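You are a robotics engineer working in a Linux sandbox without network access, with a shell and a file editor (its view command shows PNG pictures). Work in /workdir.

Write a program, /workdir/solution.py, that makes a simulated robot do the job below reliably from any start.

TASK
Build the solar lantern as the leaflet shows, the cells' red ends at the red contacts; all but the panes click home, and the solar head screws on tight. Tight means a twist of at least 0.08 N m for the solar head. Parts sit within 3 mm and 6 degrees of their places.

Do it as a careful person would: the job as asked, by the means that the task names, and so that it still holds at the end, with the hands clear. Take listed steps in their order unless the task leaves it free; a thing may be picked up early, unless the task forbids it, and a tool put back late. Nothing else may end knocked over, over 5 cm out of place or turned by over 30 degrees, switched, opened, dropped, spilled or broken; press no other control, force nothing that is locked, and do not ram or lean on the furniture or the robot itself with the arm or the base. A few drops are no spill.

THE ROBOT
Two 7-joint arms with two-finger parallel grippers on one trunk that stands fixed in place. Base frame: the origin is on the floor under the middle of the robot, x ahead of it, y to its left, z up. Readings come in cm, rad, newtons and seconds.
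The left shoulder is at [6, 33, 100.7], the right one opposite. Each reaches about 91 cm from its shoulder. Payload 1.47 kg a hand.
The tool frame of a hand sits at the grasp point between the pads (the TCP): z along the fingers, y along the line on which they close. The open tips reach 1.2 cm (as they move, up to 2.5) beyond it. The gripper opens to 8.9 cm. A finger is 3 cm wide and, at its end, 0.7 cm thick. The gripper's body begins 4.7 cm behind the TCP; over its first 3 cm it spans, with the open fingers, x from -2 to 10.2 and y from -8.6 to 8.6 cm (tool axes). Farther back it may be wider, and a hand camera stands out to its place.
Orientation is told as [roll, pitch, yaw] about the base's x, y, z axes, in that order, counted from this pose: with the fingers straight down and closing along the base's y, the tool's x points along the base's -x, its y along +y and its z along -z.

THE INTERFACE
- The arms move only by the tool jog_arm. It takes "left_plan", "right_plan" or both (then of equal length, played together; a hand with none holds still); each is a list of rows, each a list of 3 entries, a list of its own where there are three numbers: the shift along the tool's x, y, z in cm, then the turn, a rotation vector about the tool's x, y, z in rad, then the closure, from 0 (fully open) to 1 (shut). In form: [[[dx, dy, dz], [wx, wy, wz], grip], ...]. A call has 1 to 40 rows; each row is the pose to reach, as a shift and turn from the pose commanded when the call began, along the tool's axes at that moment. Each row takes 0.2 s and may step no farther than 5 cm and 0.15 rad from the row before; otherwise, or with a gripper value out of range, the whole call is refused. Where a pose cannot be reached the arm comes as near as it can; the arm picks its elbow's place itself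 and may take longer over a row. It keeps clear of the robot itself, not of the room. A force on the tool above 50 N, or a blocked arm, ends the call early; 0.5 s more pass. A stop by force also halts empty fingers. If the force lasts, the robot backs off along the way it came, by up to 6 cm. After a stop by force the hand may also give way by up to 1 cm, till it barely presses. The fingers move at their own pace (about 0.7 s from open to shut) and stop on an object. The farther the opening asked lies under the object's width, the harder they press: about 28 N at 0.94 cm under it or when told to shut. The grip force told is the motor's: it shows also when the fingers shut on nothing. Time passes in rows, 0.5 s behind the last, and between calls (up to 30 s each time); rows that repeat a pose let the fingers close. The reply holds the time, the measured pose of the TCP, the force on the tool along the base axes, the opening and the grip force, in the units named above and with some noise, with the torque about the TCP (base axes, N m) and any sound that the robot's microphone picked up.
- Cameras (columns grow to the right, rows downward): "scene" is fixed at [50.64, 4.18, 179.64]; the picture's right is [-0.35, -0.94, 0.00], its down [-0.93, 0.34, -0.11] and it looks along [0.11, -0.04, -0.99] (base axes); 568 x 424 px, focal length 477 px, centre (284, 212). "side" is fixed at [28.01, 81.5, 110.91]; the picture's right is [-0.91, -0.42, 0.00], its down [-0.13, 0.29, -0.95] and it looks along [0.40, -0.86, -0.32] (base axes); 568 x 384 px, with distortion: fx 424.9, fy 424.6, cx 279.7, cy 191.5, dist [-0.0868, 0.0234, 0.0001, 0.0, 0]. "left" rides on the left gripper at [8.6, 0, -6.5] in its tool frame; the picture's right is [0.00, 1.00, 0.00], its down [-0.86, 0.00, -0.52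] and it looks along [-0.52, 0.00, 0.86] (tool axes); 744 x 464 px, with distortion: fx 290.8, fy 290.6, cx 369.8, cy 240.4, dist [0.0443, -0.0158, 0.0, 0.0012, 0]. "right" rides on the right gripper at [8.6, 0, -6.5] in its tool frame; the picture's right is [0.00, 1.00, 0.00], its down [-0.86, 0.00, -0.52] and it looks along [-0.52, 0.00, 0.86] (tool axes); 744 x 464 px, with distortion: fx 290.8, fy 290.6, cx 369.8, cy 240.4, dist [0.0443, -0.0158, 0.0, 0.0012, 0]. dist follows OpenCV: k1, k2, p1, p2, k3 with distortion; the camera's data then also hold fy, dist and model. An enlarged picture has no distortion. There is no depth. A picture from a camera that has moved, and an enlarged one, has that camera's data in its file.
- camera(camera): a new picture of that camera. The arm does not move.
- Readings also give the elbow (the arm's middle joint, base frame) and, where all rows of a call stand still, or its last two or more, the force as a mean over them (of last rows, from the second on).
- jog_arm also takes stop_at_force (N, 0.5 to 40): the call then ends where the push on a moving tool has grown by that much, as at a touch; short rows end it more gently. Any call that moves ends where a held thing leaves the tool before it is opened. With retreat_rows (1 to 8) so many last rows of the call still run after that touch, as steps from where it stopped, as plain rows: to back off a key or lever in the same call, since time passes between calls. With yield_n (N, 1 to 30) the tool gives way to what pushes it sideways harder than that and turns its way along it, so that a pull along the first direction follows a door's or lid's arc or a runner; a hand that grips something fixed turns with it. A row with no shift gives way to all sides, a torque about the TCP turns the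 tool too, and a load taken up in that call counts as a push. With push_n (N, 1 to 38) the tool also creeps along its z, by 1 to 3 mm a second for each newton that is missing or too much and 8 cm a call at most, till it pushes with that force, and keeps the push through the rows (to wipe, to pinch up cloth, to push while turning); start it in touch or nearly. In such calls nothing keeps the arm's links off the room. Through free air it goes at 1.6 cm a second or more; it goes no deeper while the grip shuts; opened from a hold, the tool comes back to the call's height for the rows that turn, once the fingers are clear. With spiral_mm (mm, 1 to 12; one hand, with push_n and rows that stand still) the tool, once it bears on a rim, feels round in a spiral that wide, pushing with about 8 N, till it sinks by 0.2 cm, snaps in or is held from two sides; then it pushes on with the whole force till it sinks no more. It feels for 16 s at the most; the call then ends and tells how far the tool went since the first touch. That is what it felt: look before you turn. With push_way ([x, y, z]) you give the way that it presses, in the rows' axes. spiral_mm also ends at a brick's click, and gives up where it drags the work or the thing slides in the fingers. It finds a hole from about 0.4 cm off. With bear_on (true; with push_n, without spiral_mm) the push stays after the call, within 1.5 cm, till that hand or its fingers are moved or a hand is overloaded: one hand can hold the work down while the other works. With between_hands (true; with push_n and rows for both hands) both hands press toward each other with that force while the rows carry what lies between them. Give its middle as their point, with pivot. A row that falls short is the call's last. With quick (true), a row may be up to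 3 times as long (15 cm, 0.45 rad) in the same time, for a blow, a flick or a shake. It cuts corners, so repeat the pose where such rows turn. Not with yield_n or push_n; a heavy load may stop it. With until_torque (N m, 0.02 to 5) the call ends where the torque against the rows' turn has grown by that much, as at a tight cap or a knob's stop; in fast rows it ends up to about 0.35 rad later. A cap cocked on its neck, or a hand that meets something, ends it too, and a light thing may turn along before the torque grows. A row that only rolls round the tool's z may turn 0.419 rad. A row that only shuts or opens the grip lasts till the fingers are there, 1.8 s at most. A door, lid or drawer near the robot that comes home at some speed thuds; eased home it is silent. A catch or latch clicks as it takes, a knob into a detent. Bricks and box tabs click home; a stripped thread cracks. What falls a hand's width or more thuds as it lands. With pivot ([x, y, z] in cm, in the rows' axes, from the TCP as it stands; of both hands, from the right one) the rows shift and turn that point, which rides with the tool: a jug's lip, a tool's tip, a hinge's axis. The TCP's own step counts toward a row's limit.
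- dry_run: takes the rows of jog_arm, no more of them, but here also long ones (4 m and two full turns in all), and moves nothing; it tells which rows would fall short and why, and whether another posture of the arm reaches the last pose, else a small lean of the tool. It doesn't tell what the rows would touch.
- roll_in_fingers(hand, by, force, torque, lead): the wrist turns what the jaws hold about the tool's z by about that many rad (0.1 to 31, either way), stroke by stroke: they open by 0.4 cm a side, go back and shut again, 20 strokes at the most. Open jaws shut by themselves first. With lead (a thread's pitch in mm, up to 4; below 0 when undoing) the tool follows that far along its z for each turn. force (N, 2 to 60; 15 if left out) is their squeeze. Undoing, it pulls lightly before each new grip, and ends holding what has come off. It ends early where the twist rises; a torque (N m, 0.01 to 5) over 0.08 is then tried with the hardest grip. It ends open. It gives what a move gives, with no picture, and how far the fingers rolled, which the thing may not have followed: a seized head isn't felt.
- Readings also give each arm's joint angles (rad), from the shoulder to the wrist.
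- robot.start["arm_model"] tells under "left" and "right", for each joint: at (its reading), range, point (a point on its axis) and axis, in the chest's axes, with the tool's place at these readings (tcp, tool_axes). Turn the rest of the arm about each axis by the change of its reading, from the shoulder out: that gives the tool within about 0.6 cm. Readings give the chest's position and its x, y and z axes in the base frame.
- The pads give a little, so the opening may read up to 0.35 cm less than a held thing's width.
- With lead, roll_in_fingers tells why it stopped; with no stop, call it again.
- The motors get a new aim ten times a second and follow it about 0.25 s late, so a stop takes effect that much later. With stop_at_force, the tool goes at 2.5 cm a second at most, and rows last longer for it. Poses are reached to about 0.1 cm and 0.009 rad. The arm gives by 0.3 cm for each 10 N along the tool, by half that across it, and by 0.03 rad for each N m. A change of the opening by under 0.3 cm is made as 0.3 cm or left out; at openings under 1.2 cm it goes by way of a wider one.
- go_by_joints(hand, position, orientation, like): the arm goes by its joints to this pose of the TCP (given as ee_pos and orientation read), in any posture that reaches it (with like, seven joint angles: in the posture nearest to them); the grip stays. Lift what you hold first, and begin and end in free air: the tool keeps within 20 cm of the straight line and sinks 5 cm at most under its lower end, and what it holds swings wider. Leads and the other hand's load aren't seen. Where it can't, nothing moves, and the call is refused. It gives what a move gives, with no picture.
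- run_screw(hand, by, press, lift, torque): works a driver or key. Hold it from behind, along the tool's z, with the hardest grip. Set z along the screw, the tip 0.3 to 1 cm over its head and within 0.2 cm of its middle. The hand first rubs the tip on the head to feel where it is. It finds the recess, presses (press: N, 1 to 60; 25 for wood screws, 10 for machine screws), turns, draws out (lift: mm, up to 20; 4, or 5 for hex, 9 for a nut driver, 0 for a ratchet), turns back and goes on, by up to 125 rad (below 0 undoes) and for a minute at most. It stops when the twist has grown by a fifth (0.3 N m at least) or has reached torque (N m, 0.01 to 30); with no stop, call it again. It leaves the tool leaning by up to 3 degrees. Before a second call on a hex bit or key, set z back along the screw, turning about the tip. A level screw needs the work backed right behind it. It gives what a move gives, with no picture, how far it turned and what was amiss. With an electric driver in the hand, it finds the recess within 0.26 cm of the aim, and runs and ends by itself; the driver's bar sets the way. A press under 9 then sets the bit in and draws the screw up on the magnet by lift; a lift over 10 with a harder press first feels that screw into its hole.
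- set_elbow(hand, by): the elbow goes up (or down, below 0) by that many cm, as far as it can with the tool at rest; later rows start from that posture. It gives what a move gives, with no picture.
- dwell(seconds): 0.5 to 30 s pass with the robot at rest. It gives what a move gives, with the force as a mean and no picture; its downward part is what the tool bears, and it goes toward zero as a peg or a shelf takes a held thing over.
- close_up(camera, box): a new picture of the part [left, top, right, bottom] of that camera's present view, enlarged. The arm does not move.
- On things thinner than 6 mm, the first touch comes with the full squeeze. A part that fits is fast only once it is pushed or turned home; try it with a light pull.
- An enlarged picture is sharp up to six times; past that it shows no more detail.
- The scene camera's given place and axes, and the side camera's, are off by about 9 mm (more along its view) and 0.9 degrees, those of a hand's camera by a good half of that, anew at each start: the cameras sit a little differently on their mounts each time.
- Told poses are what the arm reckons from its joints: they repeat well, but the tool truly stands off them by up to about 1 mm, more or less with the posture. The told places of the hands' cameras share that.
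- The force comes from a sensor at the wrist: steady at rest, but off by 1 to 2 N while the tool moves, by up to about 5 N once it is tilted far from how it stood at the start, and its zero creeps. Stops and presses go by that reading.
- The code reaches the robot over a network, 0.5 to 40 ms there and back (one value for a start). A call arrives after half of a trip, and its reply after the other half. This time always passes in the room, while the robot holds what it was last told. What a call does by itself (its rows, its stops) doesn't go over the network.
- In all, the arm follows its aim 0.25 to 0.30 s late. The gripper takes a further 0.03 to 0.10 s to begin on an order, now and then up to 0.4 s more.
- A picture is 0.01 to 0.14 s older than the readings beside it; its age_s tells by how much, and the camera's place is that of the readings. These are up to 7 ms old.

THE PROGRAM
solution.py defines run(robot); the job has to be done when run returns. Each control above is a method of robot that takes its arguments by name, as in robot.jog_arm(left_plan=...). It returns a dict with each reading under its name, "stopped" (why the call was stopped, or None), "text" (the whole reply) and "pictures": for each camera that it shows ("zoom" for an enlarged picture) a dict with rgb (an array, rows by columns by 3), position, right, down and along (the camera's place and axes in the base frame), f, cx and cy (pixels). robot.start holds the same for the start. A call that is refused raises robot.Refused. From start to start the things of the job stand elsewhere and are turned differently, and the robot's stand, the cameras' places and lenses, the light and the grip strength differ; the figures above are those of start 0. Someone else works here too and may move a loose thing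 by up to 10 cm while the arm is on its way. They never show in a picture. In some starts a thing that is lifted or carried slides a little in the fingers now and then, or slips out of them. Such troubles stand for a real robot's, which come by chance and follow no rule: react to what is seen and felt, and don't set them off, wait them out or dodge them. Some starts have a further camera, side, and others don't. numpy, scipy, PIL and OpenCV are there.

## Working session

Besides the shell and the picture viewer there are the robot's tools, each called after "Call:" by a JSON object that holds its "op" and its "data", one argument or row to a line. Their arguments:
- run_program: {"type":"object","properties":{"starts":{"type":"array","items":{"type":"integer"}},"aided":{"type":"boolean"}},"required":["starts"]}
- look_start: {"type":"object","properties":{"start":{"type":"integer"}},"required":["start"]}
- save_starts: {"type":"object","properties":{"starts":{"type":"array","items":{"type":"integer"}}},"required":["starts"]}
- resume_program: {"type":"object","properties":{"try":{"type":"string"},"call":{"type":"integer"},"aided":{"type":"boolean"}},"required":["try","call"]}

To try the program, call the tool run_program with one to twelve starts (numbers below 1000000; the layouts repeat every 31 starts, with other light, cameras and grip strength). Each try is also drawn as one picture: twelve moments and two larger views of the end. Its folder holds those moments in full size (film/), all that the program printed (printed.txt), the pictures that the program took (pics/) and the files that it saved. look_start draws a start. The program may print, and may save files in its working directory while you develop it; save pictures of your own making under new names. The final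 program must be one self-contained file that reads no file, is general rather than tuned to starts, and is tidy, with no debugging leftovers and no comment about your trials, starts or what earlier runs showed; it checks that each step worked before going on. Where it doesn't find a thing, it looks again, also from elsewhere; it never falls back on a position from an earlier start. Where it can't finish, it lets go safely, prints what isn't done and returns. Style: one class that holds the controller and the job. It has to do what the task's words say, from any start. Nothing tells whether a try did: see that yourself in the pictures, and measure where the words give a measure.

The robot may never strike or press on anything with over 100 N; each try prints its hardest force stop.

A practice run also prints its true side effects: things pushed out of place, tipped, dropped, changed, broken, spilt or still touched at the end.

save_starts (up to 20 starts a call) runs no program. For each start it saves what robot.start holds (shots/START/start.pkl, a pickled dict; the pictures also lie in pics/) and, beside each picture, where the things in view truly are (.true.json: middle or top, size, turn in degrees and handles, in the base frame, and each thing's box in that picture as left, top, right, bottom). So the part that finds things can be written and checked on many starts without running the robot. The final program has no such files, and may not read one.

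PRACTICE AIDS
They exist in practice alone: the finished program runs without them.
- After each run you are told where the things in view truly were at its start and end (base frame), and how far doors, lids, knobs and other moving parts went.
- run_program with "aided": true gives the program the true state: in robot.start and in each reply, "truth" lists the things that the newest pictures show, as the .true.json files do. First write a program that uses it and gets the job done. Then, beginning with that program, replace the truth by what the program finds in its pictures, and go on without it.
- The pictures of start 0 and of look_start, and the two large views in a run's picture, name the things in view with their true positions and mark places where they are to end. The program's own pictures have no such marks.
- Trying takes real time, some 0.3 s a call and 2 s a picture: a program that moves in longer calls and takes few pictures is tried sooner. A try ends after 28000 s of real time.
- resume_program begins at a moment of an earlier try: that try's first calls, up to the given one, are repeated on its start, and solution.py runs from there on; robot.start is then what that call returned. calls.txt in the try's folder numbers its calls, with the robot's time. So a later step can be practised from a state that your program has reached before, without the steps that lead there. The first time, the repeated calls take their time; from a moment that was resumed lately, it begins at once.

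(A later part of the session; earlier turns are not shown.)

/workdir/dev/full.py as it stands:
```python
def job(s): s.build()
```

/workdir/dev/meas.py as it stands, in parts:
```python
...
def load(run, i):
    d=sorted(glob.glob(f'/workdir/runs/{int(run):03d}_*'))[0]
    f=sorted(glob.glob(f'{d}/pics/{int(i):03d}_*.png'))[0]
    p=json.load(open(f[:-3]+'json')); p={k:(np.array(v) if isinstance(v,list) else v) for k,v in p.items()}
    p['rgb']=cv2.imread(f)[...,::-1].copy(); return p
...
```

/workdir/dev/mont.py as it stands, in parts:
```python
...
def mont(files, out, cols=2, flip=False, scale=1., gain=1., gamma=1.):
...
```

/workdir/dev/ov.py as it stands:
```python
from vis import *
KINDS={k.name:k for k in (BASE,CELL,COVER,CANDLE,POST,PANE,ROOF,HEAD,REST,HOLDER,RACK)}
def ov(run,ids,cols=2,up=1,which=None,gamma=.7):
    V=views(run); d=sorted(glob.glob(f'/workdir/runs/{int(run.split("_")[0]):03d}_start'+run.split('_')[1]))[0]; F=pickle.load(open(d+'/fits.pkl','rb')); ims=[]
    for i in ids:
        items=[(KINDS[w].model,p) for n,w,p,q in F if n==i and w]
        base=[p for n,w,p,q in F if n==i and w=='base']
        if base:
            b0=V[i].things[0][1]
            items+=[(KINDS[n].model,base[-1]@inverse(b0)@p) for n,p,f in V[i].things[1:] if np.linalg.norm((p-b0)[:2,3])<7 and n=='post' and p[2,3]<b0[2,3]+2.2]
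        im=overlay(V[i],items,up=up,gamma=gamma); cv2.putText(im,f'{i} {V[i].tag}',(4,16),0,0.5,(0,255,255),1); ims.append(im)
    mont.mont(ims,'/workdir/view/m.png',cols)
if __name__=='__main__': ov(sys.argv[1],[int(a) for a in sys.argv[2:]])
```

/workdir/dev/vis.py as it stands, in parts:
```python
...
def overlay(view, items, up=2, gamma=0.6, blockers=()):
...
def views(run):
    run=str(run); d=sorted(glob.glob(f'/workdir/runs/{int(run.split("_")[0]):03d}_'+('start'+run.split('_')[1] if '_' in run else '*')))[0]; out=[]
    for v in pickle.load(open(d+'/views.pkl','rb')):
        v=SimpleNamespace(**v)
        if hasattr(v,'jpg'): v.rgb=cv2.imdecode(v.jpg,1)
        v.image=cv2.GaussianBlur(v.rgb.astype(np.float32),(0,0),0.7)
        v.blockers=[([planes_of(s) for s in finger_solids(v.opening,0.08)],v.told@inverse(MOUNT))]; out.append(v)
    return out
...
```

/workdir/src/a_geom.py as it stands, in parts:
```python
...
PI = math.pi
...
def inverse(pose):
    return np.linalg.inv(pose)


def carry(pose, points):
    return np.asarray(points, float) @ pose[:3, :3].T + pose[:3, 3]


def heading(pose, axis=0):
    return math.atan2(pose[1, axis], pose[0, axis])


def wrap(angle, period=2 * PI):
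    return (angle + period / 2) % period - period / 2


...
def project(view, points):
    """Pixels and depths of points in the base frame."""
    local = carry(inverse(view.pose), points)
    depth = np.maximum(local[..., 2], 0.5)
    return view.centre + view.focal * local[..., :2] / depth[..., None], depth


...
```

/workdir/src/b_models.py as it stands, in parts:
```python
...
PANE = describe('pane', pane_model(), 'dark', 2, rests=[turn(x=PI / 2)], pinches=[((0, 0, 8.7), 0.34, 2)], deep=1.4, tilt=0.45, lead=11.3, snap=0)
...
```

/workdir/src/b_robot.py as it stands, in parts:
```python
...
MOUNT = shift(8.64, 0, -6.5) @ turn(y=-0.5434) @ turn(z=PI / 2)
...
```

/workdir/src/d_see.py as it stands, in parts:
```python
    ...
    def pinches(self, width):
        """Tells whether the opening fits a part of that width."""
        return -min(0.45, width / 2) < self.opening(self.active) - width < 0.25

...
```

```bash
cd /workdir && grep -B3 -m1 "touch pane.*10.07" runs/021_start48/log.txt | cut -c1-150; cd dev; cat > g5.py <<'E'
from ov import *
run=sys.argv[1]; V=views(run); d=sorted(glob.glob(f'/workdir/runs/{int(run.split("_")[0]):03d}_start'+run.split('_')[1]))[0]; F=pickle.load(open(d+'/fits.pkl','rb')); ims=[]
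for i in map(int,sys.argv[2:]):
    p=[p for n,w,p,q in F if n==i and w=='pane'][0]; c=project(V[i],p[None,:3,3])[0][0]
    for items in ([],[(PANE.model,p)]):
        im=overlay(V[i],items,up=3,gamma=.55); x,y=(c*3).astype(int); im=np.pad(im,((400,400),(400,400),(0,0))); ims.append(im[y+150:y+650,x+200:x+600]); 
mont.mont(ims,'/workdir/view/m.png',4)
E
python g5.py 21_48 77 78
```

```text
      fit pane [77, 78] [-0.   -0.02  0.01 -0.   -0.   -0.01] 0.66
  align pane [ 0.04 -0.02  0.02 -0.    0.    0.01]
    344 602s jog_ r [52.34 -2.09 97.59] F [0.3 0.  0.2] w 0.32 j3 0.02 {'stop_at_force': 4} ['stopped in row 7 (right hand): touch']
  touch pane [ 0.04  0.03 10.07]
```

View /workdir/view/m.png

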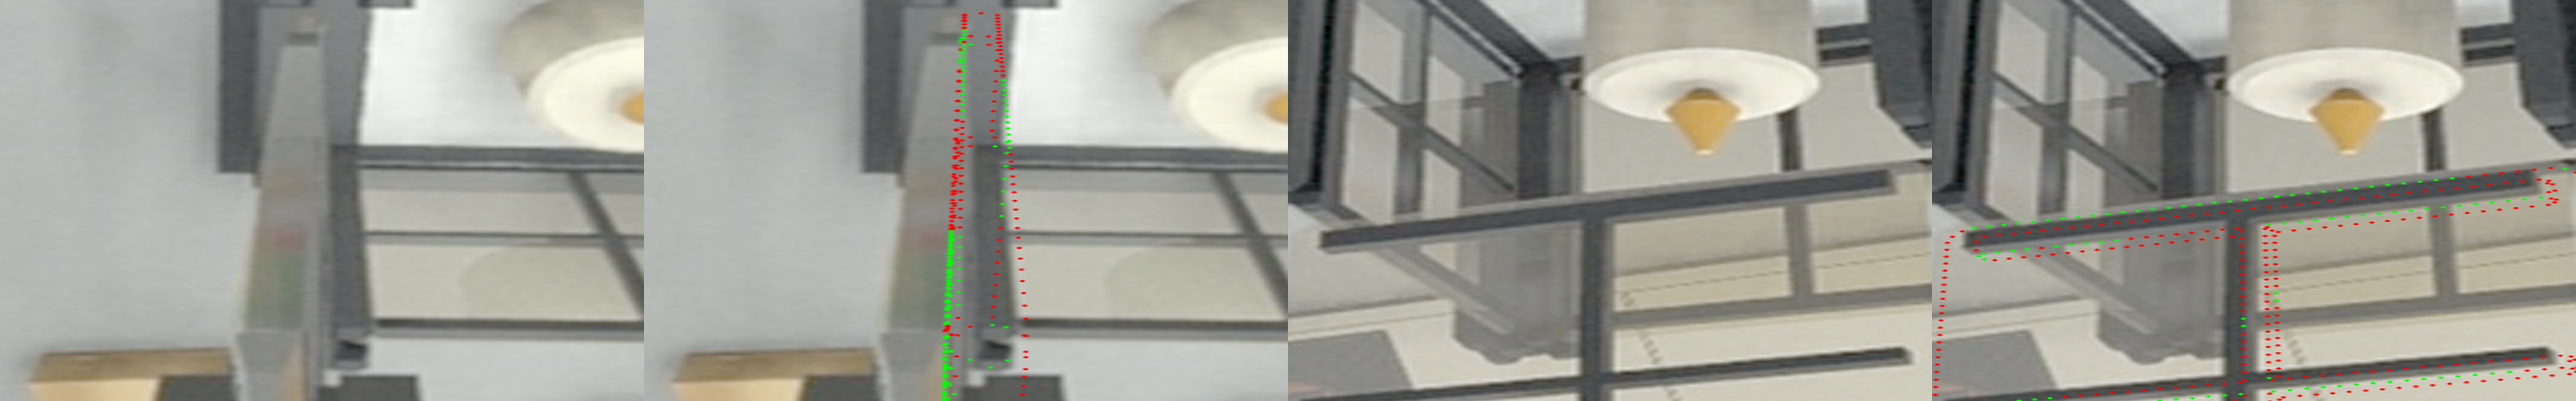

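```bash
cd /workdir/dev; cat > g6.py <<'E'
from ov import *
for run in sys.argv[1:]:
    V=views(run); d=sorted(glob.glob(f'/workdir/runs/{int(run.split("_")[0]):03d}_start'+run.split('_')[1]))[0]; F=pickle.load(open(d+'/fits.pkl','rb')); R={}
    for n,w,p,q in F:
        v=V[n]; T=v.told@inverse(MOUNT); g=inverse(T)@p
        if w in('post','pane','cell','battery cover','solar head') and q>.5 and abs(v.opening-KINDS[w].pinches[0][1])<.2:
            c=carry(g,KINDS[w].pinches[0][0]); ax=g[1,:3]
            if abs(c[1])<.6: R.setdefault((v.hand[0],w[-4:]),[]).append([c[1],g[1,3],ax[2]*100,100*wrap(heading(g),PI/2)])
    print(run); 
    for k,r in R.items(): r=np.array(r); print('  ',*k,len(r),'y pinch, y origin, roll, yaw',np.median(r,0).round(2),r.std(0).round(2))
E
python g6.py 20_34 20_37 21_43 21_46 21_48 21_51; grep -h SURVEY ../runs/021_start{43,46,48,51}/log.txt | cut -c1-90
```

```text
20_34
   r cell 4 y pinch, y origin, roll, yaw [  0.09   0.09  -0.55 -21.  ] [ 0.    0.    0.04 45.06]
   r over 4 y pinch, y origin, roll, yaw [ 0.09  0.09  0.09 47.51] [0.03 0.03 0.43 1.32]
   r post 20 y pinch, y origin, roll, yaw [ 0.1   0.06  0.36 -0.46] [0.01 0.03 0.25 0.21]
   r pane 20 y pinch, y origin, roll, yaw [ 0.13  0.09  0.45 -0.5 ] [0.12 0.09 0.52 1.24]
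   l head 4 y pinch, y origin, roll, yaw [  0.05   0.05  -0.01 -39.37] [0.   0.   0.   0.05]
20_37
   l cell 10 y pinch, y origin, roll, yaw [ 0.02  0.02  0.57 13.94] [0.   0.   0.03 5.08]
   l over 4 y pinch, y origin, roll, yaw [  0.02   0.02  -0.33 -78.01] [0.   0.   0.14 0.05]
   r post 22 y pinch, y origin, roll, yaw [ 0.07 -0.02  0.85 -0.71] [0.   0.01 0.12 0.25]
   r pane 18 y pinch, y origin, roll, yaw [ 0.11  0.07  0.35 -0.74] [0.05 0.03 0.4  1.01]
   l head 8 y pinch, y origin, roll, yaw [ 0.02  0.01  0.42 -0.24] [0.   0.   0.1  0.11]
21_43
   l cell 6 y pinch, y origin, roll, yaw [ -0.02  -0.02   0.12 -11.27] [0.   0.   0.05 4.59]
   r over 4 y pinch, y origin, roll, yaw [ -0.02  -0.02  -0.04 -78.15] [0.   0.   0.09 0.01]
   r post 20 y pinch, y origin, roll, yaw [-0.01 -0.03  0.14 -0.8 ] [0.   0.03 0.32 0.41]
   r pane 20 y pinch, y origin, roll, yaw [ 0.03 -0.01  0.45 -0.93] [0.01 0.   0.12 0.12]
   l head 4 y pinch, y origin, roll, yaw [ -0.02  -0.01  -1.05 -39.15] [0.   0.   0.14 0.11]
21_46
   l over 6 y pinch, y origin, roll, yaw [-0.01 -0.01 -0.37 78.47] [ 0.    0.    0.18 74.01]
   l cell 4 y pinch, y origin, roll, yaw [-0.01 -0.01 -0.07 -0.1 ] [0.   0.   0.02 0.22]
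   r post 22 y pinch, y origin, roll, yaw [ 0.03  0.05 -0.26  0.42] [0.   0.05 0.53 0.15]
   r pane 18 y pinch, y origin, roll, yaw [ 0.04  0.01  0.34 -0.19] [0.03 0.02 0.23 0.55]
   l head 4 y pinch, y origin, roll, yaw [-0.01 -0.   -0.35 -0.29] [0.   0.   0.02 0.15]
21_48
   l over 4 y pinch, y origin, roll, yaw [ -0.07  -0.07  -0.63 -39.  ] [0.   0.   0.08 0.16]
   l cell 8 y pinch, y origin, roll, yaw [-0.08 -0.08 -0.01 17.69] [ 0.    0.    0.04 40.83]
   r post 14 y pinch, y origin, roll, yaw [-0.05 -0.1   0.47  0.64] [0.   0.07 0.62 0.38]
   r pane 64 y pinch, y origin, roll, yaw [0.15 0.1  0.59 1.95] [0.07 0.08 0.62 1.76]
   l head 4 y pinch, y origin, roll, yaw [-0.07 -0.07 -0.29  0.01] [0.   0.   0.05 0.03]
21_51
   l over 6 y pinch, y origin, roll, yaw [-0.03 -0.03  0.37 78.31] [ 0.    0.01  0.24 55.47]
   l cell 6 y pinch, y origin, roll, yaw [ -0.03  -0.03   0.28 -37.98] [ 0.    0.    0.09 16.92]
   r post 12 y pinch, y origin, roll, yaw [-0.04 -0.04  0.    0.34] [0.01 0.03 0.34 0.54]
   r pane 22 y pinch, y origin, roll, yaw [ 0.02 -0.02  0.45 -1.01] [0.01 0.02 0.26 0.37]
   l head 6 y pinch, y origin, roll, yaw [-0.02 -0.03  0.57 -0.01] [0.   0.   0.07 0.01]
SURVEY 74.03 [-0.14 -0.04  0.17 -0.74  0.07  0.75] [-0.22 -0.12  0.11 -0.4   0.09 -0.23] [
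SURVEY 73.94 [-0.43 -0.25  0.39 -0.51 -0.32  0.28] [ 0.18 -0.53 -0.87 -0.05  0.31 -0.05] [
SURVEY 74.12 [ 0.02 -0.33  0.44 -0.25  0.59  0.62] [ 0.28 -0.25  0.36 -0.4  -0.02  0.04] [
SURVEY 73.77 [ 0.22 -0.03  0.26 -0.9  -0.3  -1.08] [ 0.3  -0.26 -0.1   0.35 -0.23  0.68] [
```

```bash
cd /workdir && wc -l src/*.py dev/xlib.py dev/full.py && cat mk.sh && cat src/a_geom.py
```

```text
  298 src/a_geom.py
   81 src/b_models.py
   69 src/b_robot.py
  145 src/b_search.py
  255 src/c_control.py
  181 src/d_see.py
  103 src/e_plan.py
  194 src/f_job.py
   48 dev/xlib.py
    1 dev/full.py
 1375 total
#!/bin/bash
cd /workdir; cat src/[a-y]_*.py dev/xlib.py "$@" > solution.py; python3 -m py_compile solution.py
"""Builds the solar lantern: cells, cover, candle, posts, panes, roof, solar head.

Lengths are in cm and angles in rad; a pose is a 4 x 4 matrix. Each part has a wire model that is
fitted to the edges in the hand cameras' pictures: before it is taken, while it is held and once it is in place.
"""
import contextlib
import functools
import itertools
import math
from types import SimpleNamespace

import cv2
import numpy as np
from scipy import ndimage, optimize, spatial
from scipy.spatial.transform import Rotation

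PI = math.pi
CUBE = np.array(list(itertools.product((-1, 1), repeat=3)))


# ------------------------------------------------------------------ poses

def shift(x=0.0, y=0.0, z=0.0):
    pose = np.eye(4)
    pose[:3, 3] = x, y, z
    return pose


def turn(x=0.0, y=0.0, z=0.0):
    pose = np.eye(4)
    pose[:3, :3] = cv2.Rodrigues(np.array([x, y, z], float))[0]
    return pose


def step(six):
    """The pose of a shift and a rotation vector."""
    return shift(*six[:3]) @ turn(*six[3:])


def six_of(pose):
    return np.r_[pose[:3, 3], Rotation.from_matrix(pose[:3, :3]).as_rotvec()]


def inverse(pose):
    return np.linalg.inv(pose)


def carry(pose, points):
    return np.asarray(points, float) @ pose[:3, :3].T + pose[:3, 3]


def heading(pose, axis=0):
    return math.atan2(pose[1, axis], pose[0, axis])


def wrap(angle, period=2 * PI):
    return (angle + period / 2) % period - period / 2


def unit(vectors):
    return vectors / np.maximum(np.linalg.norm(vectors, axis=-1, keepdims=True), 1e-9)


# ------------------------------------------------------------------ wire models

def block(rings, x=0.0, y=0.0):
    """Corners of a convex solid with rectangular rings (half x, half y, z) round (x, y)."""
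    return np.array([(x + i * a, y + j * b, z) for a, b, z in rings for i, j in ((1, 1), (-1, 1), (-1, -1), (1, -1))])


def box(half_x, half_y, bottom, top, x=0.0, y=0.0):
    return block([(half_x, half_y, bottom), (half_x, half_y, top)], x, y)


def lathe(rings, sides=40):
    """Corners of a convex solid with round rings (radius, z)."""
    angles = np.arange(sides) * 2 * PI / sides
    return np.array([(r * math.cos(a), r * math.sin(a), z) for r, z in rings for a in angles])


def planes_of(corners):
    planes = spatial.ConvexHull(corners).equations
    return planes[np.unique(planes.round(4) + 0.0, axis=0, return_index=True)[1]]


def inside(solids, points, margin=0.0):
    hit = np.zeros(len(points), bool)
    for planes in solids:
        hit |= (points @ planes[:, :3].T + planes[:, 3]).max(1) < margin
    return hit


def wire_model(solids, lines=(), clear=(), spacing=0.2):
    """Points along the edges of a union of convex solids, along lines drawn on it and round its clear solids.

    Each edge point is a row: place, direction, and the normals of the two faces that meet there.
    """
    hulls = [planes_of(corners) for corners in solids]

    def along(start, end, first, second):
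        count = max(1, round(np.linalg.norm(end - start) / spacing))
        return [np.r_[start + (end - start) * (k + 0.5) / count, unit(end - start), first, second] for k in range(count)]

    rows = []
    for corners in [*solids, *clear]:
        planes = planes_of(corners)
        touching = np.abs(corners @ planes[:, :3].T + planes[:, 3]) < 1e-4
        for i, j in np.argwhere(np.triu(touching.T.astype(int) @ touching, 1) >= 2):
            ends = corners[touching[:, i] & touching[:, j]]
            rows += along(ends[0], ends[-1], planes[i, :3], planes[j, :3])
    rows = np.array(rows)
    across = np.cross(rows[:, 3:6], rows[:, 6:9])
    filled = sum(inside(hulls, rows[:, :3] + 0.02 * (math.cos(a) * rows[:, 6:9] + math.sin(a) * across), 1e-5).astype(int)
                 for a in (np.arange(16) + 0.5) * PI / 8)
    rounded = (rows[:, 6:9] * rows[:, 9:12]).sum(1) > 0.985
    keep = (filled < 16) & ((filled != 8) | rounded)
    drawn = [row for loop in lines for a, b in zip(loop[:-1], loop[1:]) for row in along(a, b, np.zeros(3), np.zeros(3))]
    return SimpleNamespace(edges=np.vstack([rows[keep]] + drawn), rounded=np.r_[rounded[keep], np.zeros(len(drawn), bool)],
                           solids=hulls, corners=np.vstack([*solids, *clear]))


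def assembled(members):
    """One wire model of several, each with its pose."""
    edges = [np.hstack([carry(pose, model.edges[:, :3])] + [model.edges[:, k:k + 3] @ pose[:3, :3].T for k in (3, 6, 9)])
             for model, pose in members]
    return SimpleNamespace(edges=np.vstack(edges), rounded=np.concatenate([model.rounded for model, _ in members]),
                           solids=[planes @ inverse(pose) for model, pose in members for planes in model.solids],
                           corners=np.vstack([carry(pose, model.corners) for model, pose in members]))


def closed(points):
    return np.vstack([points, points[:1]])


def hidden(solids, points, eye):
    """Which points lie behind the solids, seen from the eye."""
    covered = np.zeros(len(points), bool)
    start = points + 0.04 * unit(eye - points)
    for planes in solids:
        near = start @ planes[:, :3].T + planes[:, 3] + 0.004
        far = planes[:, :3] @ eye + planes[:, 3] + 0.004
        with np.errstate(divide='ignore', invalid='ignore'):
            crossing = near / (near - far)
        enters = np.where(near > 0, np.where(far > 0, 2.0, crossing), 0.0).max(1)
        leaves = np.where((near <= 0) & (far > 0), crossing, 1.0).min(1)
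        covered |= enters < leaves
    return covered


# ------------------------------------------------------------------ fitting a model to a picture

def project(view, points):
    """Pixels and depths of points in the base frame."""
    local = carry(inverse(view.pose), points)
    depth = np.maximum(local[..., 2], 0.5)
    return view.centre + view.focal * local[..., :2] / depth[..., None], depth


def on_level(view, pixels, z):
    """Where the rays through the pixels meet a level plane."""
    slopes = (np.asarray(pixels, float) - view.centre) / view.focal
    rays = np.concatenate([slopes, np.ones_like(slopes[..., :1])], -1) @ view.pose[:3, :3].T
    return view.pose[:3, 3] + rays * (z - view.pose[2, 3]) / np.minimum(rays[..., 2:], -1e-3)


def seen_edges(view, model, pose, blockers=()):
    """The edge points of the model that the picture shows; blockers are pairs of solids and their pose."""
    eye = carry(inverse(pose), view.pose[:3, 3])
    edges = model.edges
    first, second = (((eye - edges[:, :3]) * edges[:, k:k + 3]).sum(1) >= 0 for k in (6, 9))
    edges = edges[np.where(model.rounded, first != second, first | second)]
    pixels, depth = project(view, carry(pose, edges[:, :3]))
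    edges = edges[(pixels > 3).all(1) & (pixels < np.array(view.image.shape[1::-1]) - 4).all(1) & (depth > 1)]
    for solids, place in [(model.solids, pose), *blockers]:
        back = inverse(place)
        edges = edges[~hidden(solids, carry(back @ pose, edges[:, :3]), carry(back, view.pose[:3, 3]))]
    return edges


def edge_profiles(view, edges, pose, reach):
    """For each edge point: the contrast across the edge, within reach pixels of it, how far a small step of the
    model moves the edge there, and the pixels to a cm."""
    pixels, depth = project(view, carry(pose, edges[:, :3]))
    tangent = unit(project(view, carry(pose, edges[:, :3] + 0.01 * edges[:, 3:6]))[0] - pixels)
    normal = tangent[:, ::-1] * (1, -1)
    slopes = np.stack([((project(view, carry(pose @ step(e * 1e-4), edges[:, :3]))[0] - pixels) * normal).sum(1) / 1e-4
                       for e in np.eye(6)], 1)
    grid = (pixels[:, None] + np.arange(-reach - 1, reach + 2)[:, None] * normal[:, None]).astype(np.float32)
    colours = sum(cv2.remap(view.image, grid + (k * tangent[:, None]).astype(np.float32), None, cv2.INTER_LINEAR,
                            borderMode=cv2.BORDER_REPLICATE) for k in (-3, -1.5, 0, 1.5, 3)) / 5
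    change = np.sqrt(((colours[:, 2:] - colours[:, :-2]) ** 2).mean(2))
    level = colours[:, 1:-1].mean(2)
    return change, 1.5 + 0.035 * level, slopes, view.focal / depth


def rough_fit(view, model, pose, spread, blockers=()):
    """The pose within the spread (a step in the model's axes) under whose edges the picture has most contrast."""
    spread = np.asarray(spread, float)
    trials = np.random.default_rng(0).uniform(-1, 1, (2500, 6))
    trials[0] = 0
    for share in (1.0, 0.4, 0.16):
        edges = seen_edges(view, model, pose, blockers)
        if len(edges) < 12:
            break
        edges = edges[::1 + len(edges) // 500]
        slopes = edge_profiles(view, edges, pose, 1)[2]
        span = np.abs(slopes) @ spread * share
        reach = int(min(np.percentile(span, 90), 150)) + 3
        change, faint, slopes, _ = edge_profiles(view, edges, pose, reach)
        strength = change ** 2 / (change ** 2 + (1.5 * faint) ** 2)
        blur = max(1.0, np.median(span) / 14)
        strength = ndimage.gaussian_filter1d(ndimage.maximum_filter1d(strength, 2 * int(blur) - 1, axis=1), blur, axis=1)
        offsets = np.clip(np.rint(trials * spread * share @ slopes.T).astype(int) + reach, 0, 2 * reach)
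        scores = strength[np.arange(len(edges)), offsets].mean(1)
        pose = pose @ step(trials[scores.argmax()] * spread * share)
    return pose


def edge_errors(view, edges, pose, tolerance):
    """How far (pixels) the picture's edge lies from each edge point, with weights, slopes and pixels to a cm."""
    scale = view.focal / project(view, carry(pose, edges[:, :3]))[1]
    width = np.maximum(tolerance * scale, 0.9)
    reach = int(2.5 * width.max()) + 2
    change, faint, slopes, scale = edge_profiles(view, edges, pose, reach)
    left, middle, right = change[:, :-2], change[:, 1:-1], change[:, 2:]
    clear = middle ** 2 / (middle ** 2 + faint[:, 1:-1] ** 2)
    place = np.arange(1 - reach, reach) + 0.5 * (right - left) / np.maximum(2 * middle - left - right, 1e-3)
    merit = np.where((middle > left) & (middle >= right), clear ** 2 * np.exp(-0.5 * (place / width[:, None]) ** 2), 0)
    rows, best = np.arange(len(edges)), merit.argmax(1)
    return np.where(merit[rows, best] > 0, place[rows, best], 0), merit[rows, best], slopes, scale


def fine_fit(views, model, pose, prior, sigma, blockers=()):
    """Least squares on the edges in some pictures, with a prior pose and its sigmas in the model's axes.

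    Gives the pose and the share of the model's visible edges that the pictures bear out.
    """
    stiffness = 1 / np.asarray(sigma, float) ** 2
    support = 0.0
    for k, tolerance in enumerate((0.1, 0.07, 0.05, 0.035, 0.025, 0.02, 0.02, 0.02)):
        if k % 3 == 0:
            shown = [seen_edges(view, model, pose, [*blockers, *view.blockers]) for view in views]
        parts = [edge_errors(view, edges, pose, tolerance) for view, edges in zip(views, shown) if len(edges)]
        if sum(len(part[0]) for part in parts) < 12:
            return pose, 0.0
        errors, merit, slopes, scale = (np.concatenate(column) for column in zip(*parts))
        weights = merit / (1.5 ** 2 + (0.04 * scale) ** 2)
        normal = (slopes.T * weights) @ slopes + np.diag(stiffness)
        pose = pose @ step(np.linalg.solve(normal, (slopes.T * weights) @ errors + stiffness * six_of(inverse(pose) @ prior)))
        support = float((merit > 0.3).mean())
    return pose, support


def refit(views, model, pose, frame, spread, blockers=()):
    """The pose of a model that may have moved by the spread (a step in the frame's axes), and its support."""
    local = inverse(frame) @ pose
    model = assembled([(model, local)])
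    best = max(views, key=lambda view: len(seen_edges(view, model, frame, view.blockers))) if len(views) > 1 else views[0]
    near, near_support = fine_fit(views, model, frame, frame, spread, blockers)
    far, far_support = fine_fit(views, model, rough_fit(best, model, frame, spread, [*blockers, *best.blockers]), frame, spread, blockers)
    return (far @ local, far_support) if far_support > near_support + 0.02 else (near @ local, near_support)


# ------------------------------------------------------------------ clearance

def cuboid(x, y, z):
    """A box between the given limits, as the matrix that maps the cube from -1 to 1 onto it."""
    limits = np.array([x, y, z], float)
    return shift(*limits.mean(1)) @ np.diag([*np.ptp(limits, axis=1) / 2, 1])


def bounds(boxes):
    half = np.abs(boxes[..., :3, :3]).sum(-1)
    return boxes[..., :3, 3] - half, boxes[..., :3, 3] + half


def clearance(first, second, most=3.0):
    """The narrowest gap between two sets of boxes; below 0 where they overlap."""
    (low, high), (other_low, other_high) = bounds(first), bounds(second)
    i, j = np.nonzero((np.maximum(low[:, None] - other_high, other_low - high[:, None]) < most).all(2))
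    if not len(i):
        return most
    sides = np.concatenate([first[i, :3, :3], second[j, :3, :3]], 2).transpose(0, 2, 1)
    ways = unit(np.concatenate([sides, np.cross(sides[:, :3, None], sides[:, None, 3:]).reshape(-1, 9, 3) + 1e-6], 1))
    apart = np.abs(ways @ (first[i, :3, 3:] - second[j, :3, 3:]))[..., 0] - np.abs(ways @ sides.transpose(0, 2, 1)).sum(2)
    return min(float(apart.max(1).min()), most)


def distance_from(boxes, spots):
    """How far each spot (x, y) is from the nearest of the boxes, seen from above."""
    nearest = np.full(len(spots), np.inf)
    for each in boxes:
        sides = each[:2, :3]
        first = unit(sides[:, np.linalg.norm(sides, axis=0).argmax()])
        ways = np.array([first, first[::-1] * (1, -1)])
        beyond = np.abs((spots - each[:2, 3]) @ ways.T) - np.abs(ways @ sides).sum(1)
        nearest = np.minimum(nearest, np.linalg.norm(np.maximum(beyond, 0), axis=1))
    return nearest
```

```bash
cd /workdir && cat src/b_models.py src/b_robot.py
```

```text
# ------------------------------------------------------------------ the parts

DECK = 3.6
UPRIGHT = np.eye(4)
LYING = turn(y=PI / 2)
FLIPPED = turn(x=PI)


def base_model():
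    """The base: its foot on z = 0, the red contacts on +x."""
    solids = [block([(6.4, 6.4, 0), (6.4, 6.4, 0.78), (5.68, 5.68, 1.24)]), box(3.83, 3.83, 0, 1.6)]
    for k in range(4):
        solids += [carry(turn(z=k * PI / 2), wall) for wall in (box(0.885, 4.05, 0, DECK, 4.715), box(0.225, 5.6, 0, DECK, 5.375))]
    for side in (1, -1):
        solids.append(box(0.205, 3.83, 1.6, 3.27, side * 3.625))
        for bay in (1.6, -1.6):
            solids.append(box(0.36, 0.66, 1.6, 2.8, side * 2.98, bay))
            solids += [box(0.19, 0.15, 1.6, 2.32, side * 2.1, bay + y) for y in (0.9, -0.9)]
    return wire_model(solids)


def post_model():
    """A tenon, and on it a core with four ribs that leave grooves for the panes."""
    solids = [block([(0.36, 0.36, 0), (0.5, 0.5, 0.25), (0.5, 0.5, 1.6)]),
              block([(0.4, 0.4, 1.6), (0.4, 0.4, 11.78), (0.28, 0.28, 12.1)])]
    solids += [block([(0.295, 0.295, 1.6), (0.295, 0.295, 11.77), (0.16, 0.16, 12.09)], x, y)
               for x in (0.505, -0.505) for y in (0.505, -0.505)]
    return wire_model(solids)


def pane_model():
    """Dark bars in a clear sheet."""
    bars = [box(3.68, 0.17, low, high) for low, high in ((0.3, 0.8), (4.95, 5.25), (9.4, 9.9))] + [box(0.15, 0.17, 0.8, 9.4)]
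    return wire_model(bars, clear=[block([(3.84, 0.15, 0), (4.1, 0.15, 0.26), (4.1, 0.15, 9.94), (3.84, 0.15, 10.2)])])


def describe(name, model, colour, turns, marks=(), rests=(UPRIGHT,), **handling):
    """A kind of thing.

    It looks the same after so many turns about its z (0: it is round). marks are a colour and the solid that has it;
    rests are the ways that it lies on a table, the usual one first. A part has pinches: the point between the pads,
    its width there and in how many directions round its z it can be taken. The tips go deep past that point and may
    lean by tilt; lead is how high the part waits over its seat.
    """
    return SimpleNamespace(name=name, model=model, colour=colour, turns=turns, rests=rests,
                           box=cuboid(*np.c_[model.corners.min(0), model.corners.max(0)]),
                           marks=[(mark, planes_of(solid)) for mark, solid in marks], **handling)


BASE = describe('base', base_model(), 'dark', 4, [('other', box(3.8, 3.8, 0, 4))],
                pinches=[((0, side * 4.715, 2.9), 1.77, 2) for side in (1, -1)], deep=1.0, tilt=0.8)
CELL = describe('cell', wire_model([lathe([(0.65, -2.5), (0.7, -2.45), (0.7, 2.35), (0.65, 2.4)])], lines=[closed(lathe([(0.702, 1.2)]))]),
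                'green', 0, [('red', box(1, 1, 1.2, 3))], [LYING], pinches=[((0, 0, 0), 1.4, 2)], deep=0.42, tilt=0.1, lead=2.8, snap=0.5)
COVER = describe('battery cover', wire_model([block([(3.65, 3.65, 0), (3.75, 3.75, 0.1), (3.75, 3.75, 0.3)]),
                                              lathe([(1.1, 0.3), (1.1, 1.75), (0.95, 1.9)])]), 'white', 4,
                 pinches=[((0, 0, 1.2), 2.2, 16)], deep=0.65, tilt=0.3, lead=1.4, snap=0.25)
CANDLE = describe('candle', wire_model([lathe([(1.7, 0), (1.7, 4.8), (1.5, 5.0)]), lathe([(0.19, 5.0), (0.55, 5.7), (0.1, 7.1)])]),
                  'white', 0, [('warm', box(1, 1, 5.05, 8))], [LYING, UPRIGHT],
                  pinches=[((0, 0, 3.0), 3.4, 32)], deep=1.4, tilt=0.85, lead=2.5, snap=0.7)
POST = describe('post', post_model(), 'dark', 4, rests=[LYING], pinches=[((0, 0, 10.6), 1.6, 4)], deep=1.2, tilt=0.85, lead=2.3, snap=0.7)
PANE = describe('pane', pane_model(), 'dark', 2, rests=[turn(x=PI / 2)], pinches=[((0, 0, 8.7), 0.34, 2)], deep=1.4, tilt=0.45, lead=11.3, snap=0)
ROOF = describe('roof', wire_model([block([(6, 6, 0), (6, 6, 1.25), (2.3, 2.3, 3.8)]), lathe([(2, 3.8), (2, 5.83), (1.85, 6)])]),
                'dark', 4, pinches=[((0, 0, 5.0), 4.0, 16)], deep=0.9, tilt=0.45, lead=1.9, snap=0.6)
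HEAD = describe('solar head', wire_model([lathe([(2.7, 0), (2.7, 2), (2.5, 2.2)])]), 'warm', 0, [('blue', lathe([(1.9, 1.5), (1.9, 3)]))],
                pinches=[((0, 0, 1.2), 5.4, 16)], deep=0.85, tilt=0.0, lead=2.7, snap=0.9)
REST = describe('cell rest', wire_model([box(3.6, 4.2, 0, 0.8)]), 'warm', 2, [('any', box(2.8, 3.1, 0, 1))])
HOLDER = describe('post holder', wire_model([box(10, 2.8, 0, 2.2)]), 'warm', 2)
RACK = describe('pane rack', wire_model([box(5.45, 9, 0, 2.6)]), 'warm', 2)

PASSED = {'cell': ('base', 'cell'), 'candle': ('battery cover',), 'solar head': ('roof',)}
SLOTS = [(HOLDER, POST, [shift(x, 0, 0.6) for x in (-7.2, -2.4, 2.4, 7.2)]),
         (RACK, PANE, [shift(0, y, 0.5) for y in (-6.6, -2.2, 2.2, 6.6)])]
STEPS = [(CELL, [shift(0, y, 2.3) @ LYING for y in (1.6, -1.6)]),
         (COVER, [shift(z=3.28)]),
         (CANDLE, [shift(z=3.58)]),
         (POST, [turn(z=k * PI / 2) @ shift(4.6, 4.6, 2.0) for k in range(4)]),
         (PANE, [turn(z=k * PI / 2) @ shift(0, 4.6, DECK) for k in range(4)]),
         (ROOF, [shift(z=13.1)]),
         (HEAD, [shift(z=17.9)])]


# ------------------------------------------------------------------ the hand

HANDS = ('left', 'right')
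OTHER = {'left': 'right', 'right': 'left'}
DOWN = np.diag([-1.0, 1.0, -1.0, 1.0])
MOUNT = shift(8.64, 0, -6.5) @ turn(y=-0.5434) @ turn(z=PI / 2)
PARK = {hand: shift(42, y, 105) @ turn(z=PI) @ DOWN for hand, y in zip(HANDS, (36, -32))}
WORKSPACE = ((28, -55), (98, 52))
TILTS = (0, 0.1, -0.1, 0.2, -0.2, 0.3, -0.3, 0.45, -0.45, 0.6, -0.6, 0.785, -0.785)
WIDEST = 8.88
HOVER = 4.0
RELEASE = 0.6
ATTEMPTS = 6
NUDGED = (0.6, 0.6, 0.08, 0.003, 0.003, 0.06)


def tip_depth(opening):
    """How far the finger tips reach beyond the TCP."""
    return math.sqrt(5.5 ** 2 - (opening / 2 - 0.9) ** 2) - 2.955


def finger_solids(opening, margin):
    """The fingers as the hand's camera sees them."""
    tip, inner = tip_depth(opening), opening / 2
    solids = []
    for side in (1, -1):
        solids += [box(1.6 + margin, 0.36 + margin / 2, tip - 4.0, tip + margin, 0, side * (inner + 0.36 + margin / 2)),
                   box(0.8 + margin, 0.35 + margin, tip - 4.0, tip - 0.8 + margin, 0, side * (inner + 1.05)),
                   box(1.5 + margin, 1.5 + margin, tip - 8.0, tip - 3.9 + margin, 0, side * (inner + 1.5))]
    return solids


@functools.lru_cache(64)
def hand_boxes(opening):
    """Boxes round the fingers, their links, the gripper's body, its camera and the last joint."""
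    tip, inner = tip_depth(opening), opening / 2
    fingers = [cuboid((-half, half), (side * inner, side * (inner + thick)), (tip - far, tip - near)) for side in (1, -1)
               for half, thick, near, far in ((1.6, 0.72, 0, 4), (0.8, 1.4, 0.8, 4), (1.5, 2.4, 3.7, 5.2), (1.5, 3.5, 5.2, 6.4),
                                              (1.5, 4.4, 6.4, 10))]
    return np.array(fingers + [cuboid((-2.4, 2.9), (-5, 5), (-12, -4.6)), cuboid((-5.5, 0), (-3.5, 3.5), (-12, -8.2)),
                               cuboid((7, 10.8), (-1.5, 1.5), (-10, -6.2)), cuboid((2.9, 8), (-1, 1), (-14, -8.5)),
                               cuboid((-4.7, 4.7), (-4.7, 6.2), (-30, -12))])


def limb(start, end, axis, sideways):
    """A box round a link of the arm, which reaches sideways along its joint's axis."""
    along = unit(end - start - axis * (axis @ (end - start)))
    frame = shift(*start)
    frame[:3, :3] = np.c_[along, axis, np.cross(along, axis)]
    return frame @ cuboid((-4.5, np.linalg.norm(end - start) + 4.5), (-sideways, 5), (-4.5, 4.5))


def grips(kind, pose, table):
    """The tool's poses, in the part's frame, that hold a part which lies so; with the part's width there."""
    down = -pose[2, :3]
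    for point, width, ways in kind.pinches:
        for angle, tilt in itertools.product(np.arange(ways) * 2 * PI / ways, TILTS):
            closing = turn(z=angle)[:3, 1]
            slope = abs(closing @ down)
            room = carry(pose, point)[2] - table - 0.25 - slope * (width / 2 + 1.1)
            room = room if kind in (POST, PANE, CANDLE) else min(room, kind.deep)
            if slope < 0.4 and room > 0.2:
                along, deep = unit(down - closing * (closing @ down)), min(kind.deep, room)
                frame = shift(*point)
                frame[:3, :3] = np.c_[np.cross(closing, along), closing, along]
                share = min(1.0, room / (deep * math.cos(tilt) + 1.6 * abs(math.sin(tilt))))
                yield frame @ turn(y=tilt) @ shift(1.6 * (1 - share) * np.sign(tilt), 0, share * deep - tip_depth(width)), width
```

```bash
cd /workdir && cat src/b_search.py
```

```text
# ------------------------------------------------------------------ finding things by their colours

COLOURS = ('dark', 'white', 'warm', 'red', 'green', 'blue')


def ramp(values, low, high):
    return np.clip((values - low) / (high - low), 0, 1)


def sample(view, layers, points):
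    """The layers' values at points in the base frame, and whether the picture shows these points."""
    columns, rows = np.moveaxis(np.rint(project(view, points)[0]).astype(int), -1, 0)
    height, width = view.open.shape
    shown = (columns >= 0) & (columns < width) & (rows >= 0) & (rows < height)
    columns, rows = columns * shown, rows * shown
    return layers[rows, columns], shown & view.open[rows, columns]


def colour_layers(view, table):
    """How much each pixel has of each of the COLOURS, measured against the grey of the table."""
    red, green, blue = np.moveaxis(np.log(view.image + 4), 2, 0)
    tints = np.dstack([(red + green + blue) / 3, red - blue, green - (red + blue) / 2])
    values, shown = sample(view, tints, np.mgrid[45:75, -45:50, 0:1].reshape(3, -1).T + (0, 0, table))
    level, warm, green = np.moveaxis(tints - np.median(values[shown] if shown.sum() > 100 else tints.reshape(-1, 3), axis=0), 2, 0)
    grey = 1 - ramp(np.abs(warm) + np.abs(green), 0.2, 0.4)
    return np.dstack([ramp(-level, 0.2, 0.55) * grey, ramp(level, -0.1, 0.4) * grey, ramp(warm, 0.2, 0.5), ramp(warm / 2 - green, 0.25, 0.6),
                      ramp(green - np.abs(warm) / 2, 0.1, 0.4), ramp(-warm, 0.08, 0.28)])


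def make_view(picture, hand, told, mount_error, opening, table):
    """A picture with its camera's pose, its colours, and what the fingers hide of it."""
    tool, fingers = told @ inverse(MOUNT), finger_solids(opening, 0.08)
    view = SimpleNamespace(hand=hand, told=told, pose=told @ mount_error, focal=picture['f'], centre=np.array([picture['cx'], picture['cy']]),
                           image=cv2.GaussianBlur(picture['rgb'].astype(np.float32), (0, 0), 0.7),
                           blockers=[([planes_of(solid) for solid in fingers], tool)])
    mask = np.ones(view.image.shape[:2], np.uint8)
    for solid in fingers:
        cv2.fillConvexPoly(mask, cv2.convexHull(project(view, carry(tool, solid))[0].round().astype(np.int32)), 0)
    view.open = ndimage.minimum_filter(mask, 9) > 0
    view.colours = colour_layers(view, table)
    return view


def resting(kind, rest):
    """The pose of a thing that lies so on z = 0, its middle over the origin."""
    corners = carry(rest, kind.model.corners)
    low, high = corners.min(0), corners.max(0)
    return shift(*-(low + high)[:2] / 2, -low[2]) @ rest


def probes(kind, lie):
    """Points on top of a thing that lies so, and round it, with the weights of the colours expected there."""
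    corners = carry(lie, kind.model.corners)
    pitch = max(np.ptp(corners, axis=0).max() / 45, 0.15)
    low, high = corners.min(0) - (5 * pitch, 5 * pitch, 0), corners.max(0) + (5 * pitch, 5 * pitch, 0)
    grid = np.stack(np.meshgrid(*(np.arange(a + pitch / 2, b, pitch) for a, b in zip(low, high)), indexing='ij'), -1)
    full = inside(kind.model.solids, carry(inverse(lie), grid.reshape(-1, 3)), pitch / 4).reshape(grid.shape[:3])
    covered = full.any(2)
    distance, nearest = ndimage.distance_transform_edt(~covered, return_indices=True)
    top = grid[:, :, 0].copy()
    top[..., 2] = np.where(full, grid[..., 2], 0).max(2)[tuple(nearest)]
    names = np.where(covered, kind.colour, np.where((distance > 2.5) & (distance < 4.5), 'other', 'any')).astype(object)
    for colour, planes in kind.marks:
        names[covered & inside([planes], carry(inverse(lie), top.reshape(-1, 3))).reshape(covered.shape)] = colour
    colours = sorted(set(names.ravel()) - {'any', 'other'})
    turns = colours + [kind.colour] * (2 - len(colours)) + ['other'] * 2
    random = np.random.default_rng(0)
    points = np.stack([random.choice(top[names == name], 24) for name in turns], 1).reshape(-1, 3)
    weights = [np.equal(COLOURS, kind.colour) * -1.0 if name == 'other' else np.equal(COLOURS, name) for name in turns]
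    return points, np.tile(weights, (24, 1)).astype(np.float32) / 48


def likeness(views, points, weights):
    """How well the colours at the points (last axes: point, coordinate) are those that the weights expect."""
    total, count = 0.0, 0
    for view in views:
        values, shown = sample(view, view.colours, points)
        total, count = total + (values * weights).sum(-1) * shown, count + shown
    return (total / np.maximum(count, 1)).sum(-1)


def likely_poses(views, kind, lie, region, taken, count=3):
    """The poses in a region (two corners), outside the boxes taken, at which the colours are most like the thing's."""
    points, weights = probes(kind, lie)
    width, length = np.sort(np.ptp(carry(lie, kind.model.corners), axis=0)[:2])
    pitch = float(np.clip(width / 6, 0.5, 2.0))
    period = 2 * PI / (kind.turns or 12) if abs(lie[2, 2]) > 0.9 else 2 * PI
    spots = np.mgrid[region[0][0]:region[1][0]:pitch, region[0][1]:region[1][1]:pitch].reshape(2, -1).T
    spots = spots[distance_from(taken, spots) > 0]
    yaws = np.arange(0, period, min(2 * pitch / length, 0.3))
    trials = np.c_[np.repeat(spots, len(yaws), axis=0), np.tile(yaws, len(spots))].astype(np.float32)
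    scores = np.zeros(len(trials))
    for chunk in np.split(np.arange(len(points)), [4, 12, 28, 56]):
        flat = (trials[:, :1] + 1j * trials[:, 1:2]) + np.exp(1j * trials[:, 2:]) * (points[chunk, 0] + 1j * points[chunk, 1])
        scores += likeness(views, np.dstack([flat.real, flat.imag, np.broadcast_to(points[chunk, 2], flat.shape)]), weights[chunk])
        best = np.argsort(-scores)[:max(len(trials) // 6, 2000)]
        trials, scores = trials[best], scores[best]
    poses = []
    while len(trials) and len(poses) < count:
        poses.append(shift(*trials[0, :2]) @ turn(z=trials[0, 2]) @ lie)
        trials = trials[np.linalg.norm(trials[:, :2] - trials[0, :2], axis=1) > max(width / 2, 2.0)]
    return poses


def straight_edge(views, frame, reach, length):
    """The frame moved along its x, by reach at most, and turned a little, onto an edge that is darker on its -x side."""
    offsets, slopes, along = np.meshgrid(np.arange(0, reach, 0.3), np.linspace(-0.1, 0.1, 11), np.linspace(-length, length, 30) / 2,
                                         indexing='ij')
    total, count = 0.0, 0
    for view in views:
        logs = np.log(view.image.mean(2) + 4)
        (outer, first), (inner, second) = (
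            sample(view, logs, carry(frame, np.stack([offsets + slopes * along + side, along, 0 * along], -1))) for side in (-0.5, 0.5))
        total, count = total + (inner - outer) * (first & second), count + (first & second)
    contrast = np.clip(total / np.maximum(count, 1), -0.1, 0.3).mean(2)
    best = np.unravel_index(ndimage.gaussian_filter(contrast, 1).argmax(), contrast.shape)
    return frame @ shift(offsets[best][0]) @ turn(z=-slopes[best][0])


def leaflet_foot(views, table):
    """The middle of the leaflet's lower edge, x pointing away from the robot: blank paper with two dark pictures rises behind it."""
    blank = np.array([-19.5, -17.5, -15.5, -5, -3, 3, 4.5, 16, 18, 19.5])
    marks = ([(1.2, y, 2.1, 'white', 1) for y in blank] + [(2.5, y, 4.3, 'white', 1) for y in blank] +
             [(x, y, 0, 'white', -1) for x in (-1, -2.5) for y in blank] +
             [(x, side * y, x * 1.73, 'dark', 1) for x in (1.4, 2.6) for y in (8.8, 11.8) for side in (1, -1)])
    poses = [shift(x, y, table) @ turn(z=yaw) for x in np.arange(60, 106) for y in range(-26, 27, 2) for yaw in np.arange(-0.4, 0.41, 0.05)]
    points = np.array([(*mark[:3], 1) for mark in marks]) @ np.array(poses).transpose(0, 2, 1)
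    weights = np.array([np.equal(COLOURS, colour) * sign for *_, colour, sign in marks])
    return poses[likeness(views, points[..., :3], weights).argmax()]


def room_boxes(views, table):
    """Boxes round the wall that runs along the table's right edge and round the leaflet, which leans back."""
    edge = straight_edge([view for view in views if view.hand == 'right'], shift(65, -68, table) @ turn(z=PI / 2), 28, 35)
    return [edge @ cuboid((-20, -0.3), (-80, 80), (-70, 90)),
            leaflet_foot(views, table) @ shift(-1.5) @ turn(y=PI / 6) @ cuboid((0, 6), (-22.5, 22.5), (0, 32))]


def toward_contacts(view, pose):
    """The base's pose, turned by quarters till its x points to the red contacts."""
    contacts = [(x, side * y, 2.8) for x in (2.7, 3.0, 3.3) for y in (1.1, 1.4, 1.8, 2.1) for side in (1, -1)]
    weights = np.tile(np.equal(COLOURS, 'red'), (len(contacts), 1))
    return max((pose @ turn(z=k * PI / 2) for k in range(4)), key=lambda turned: likeness([view], carry(turned, contacts), weights))
```

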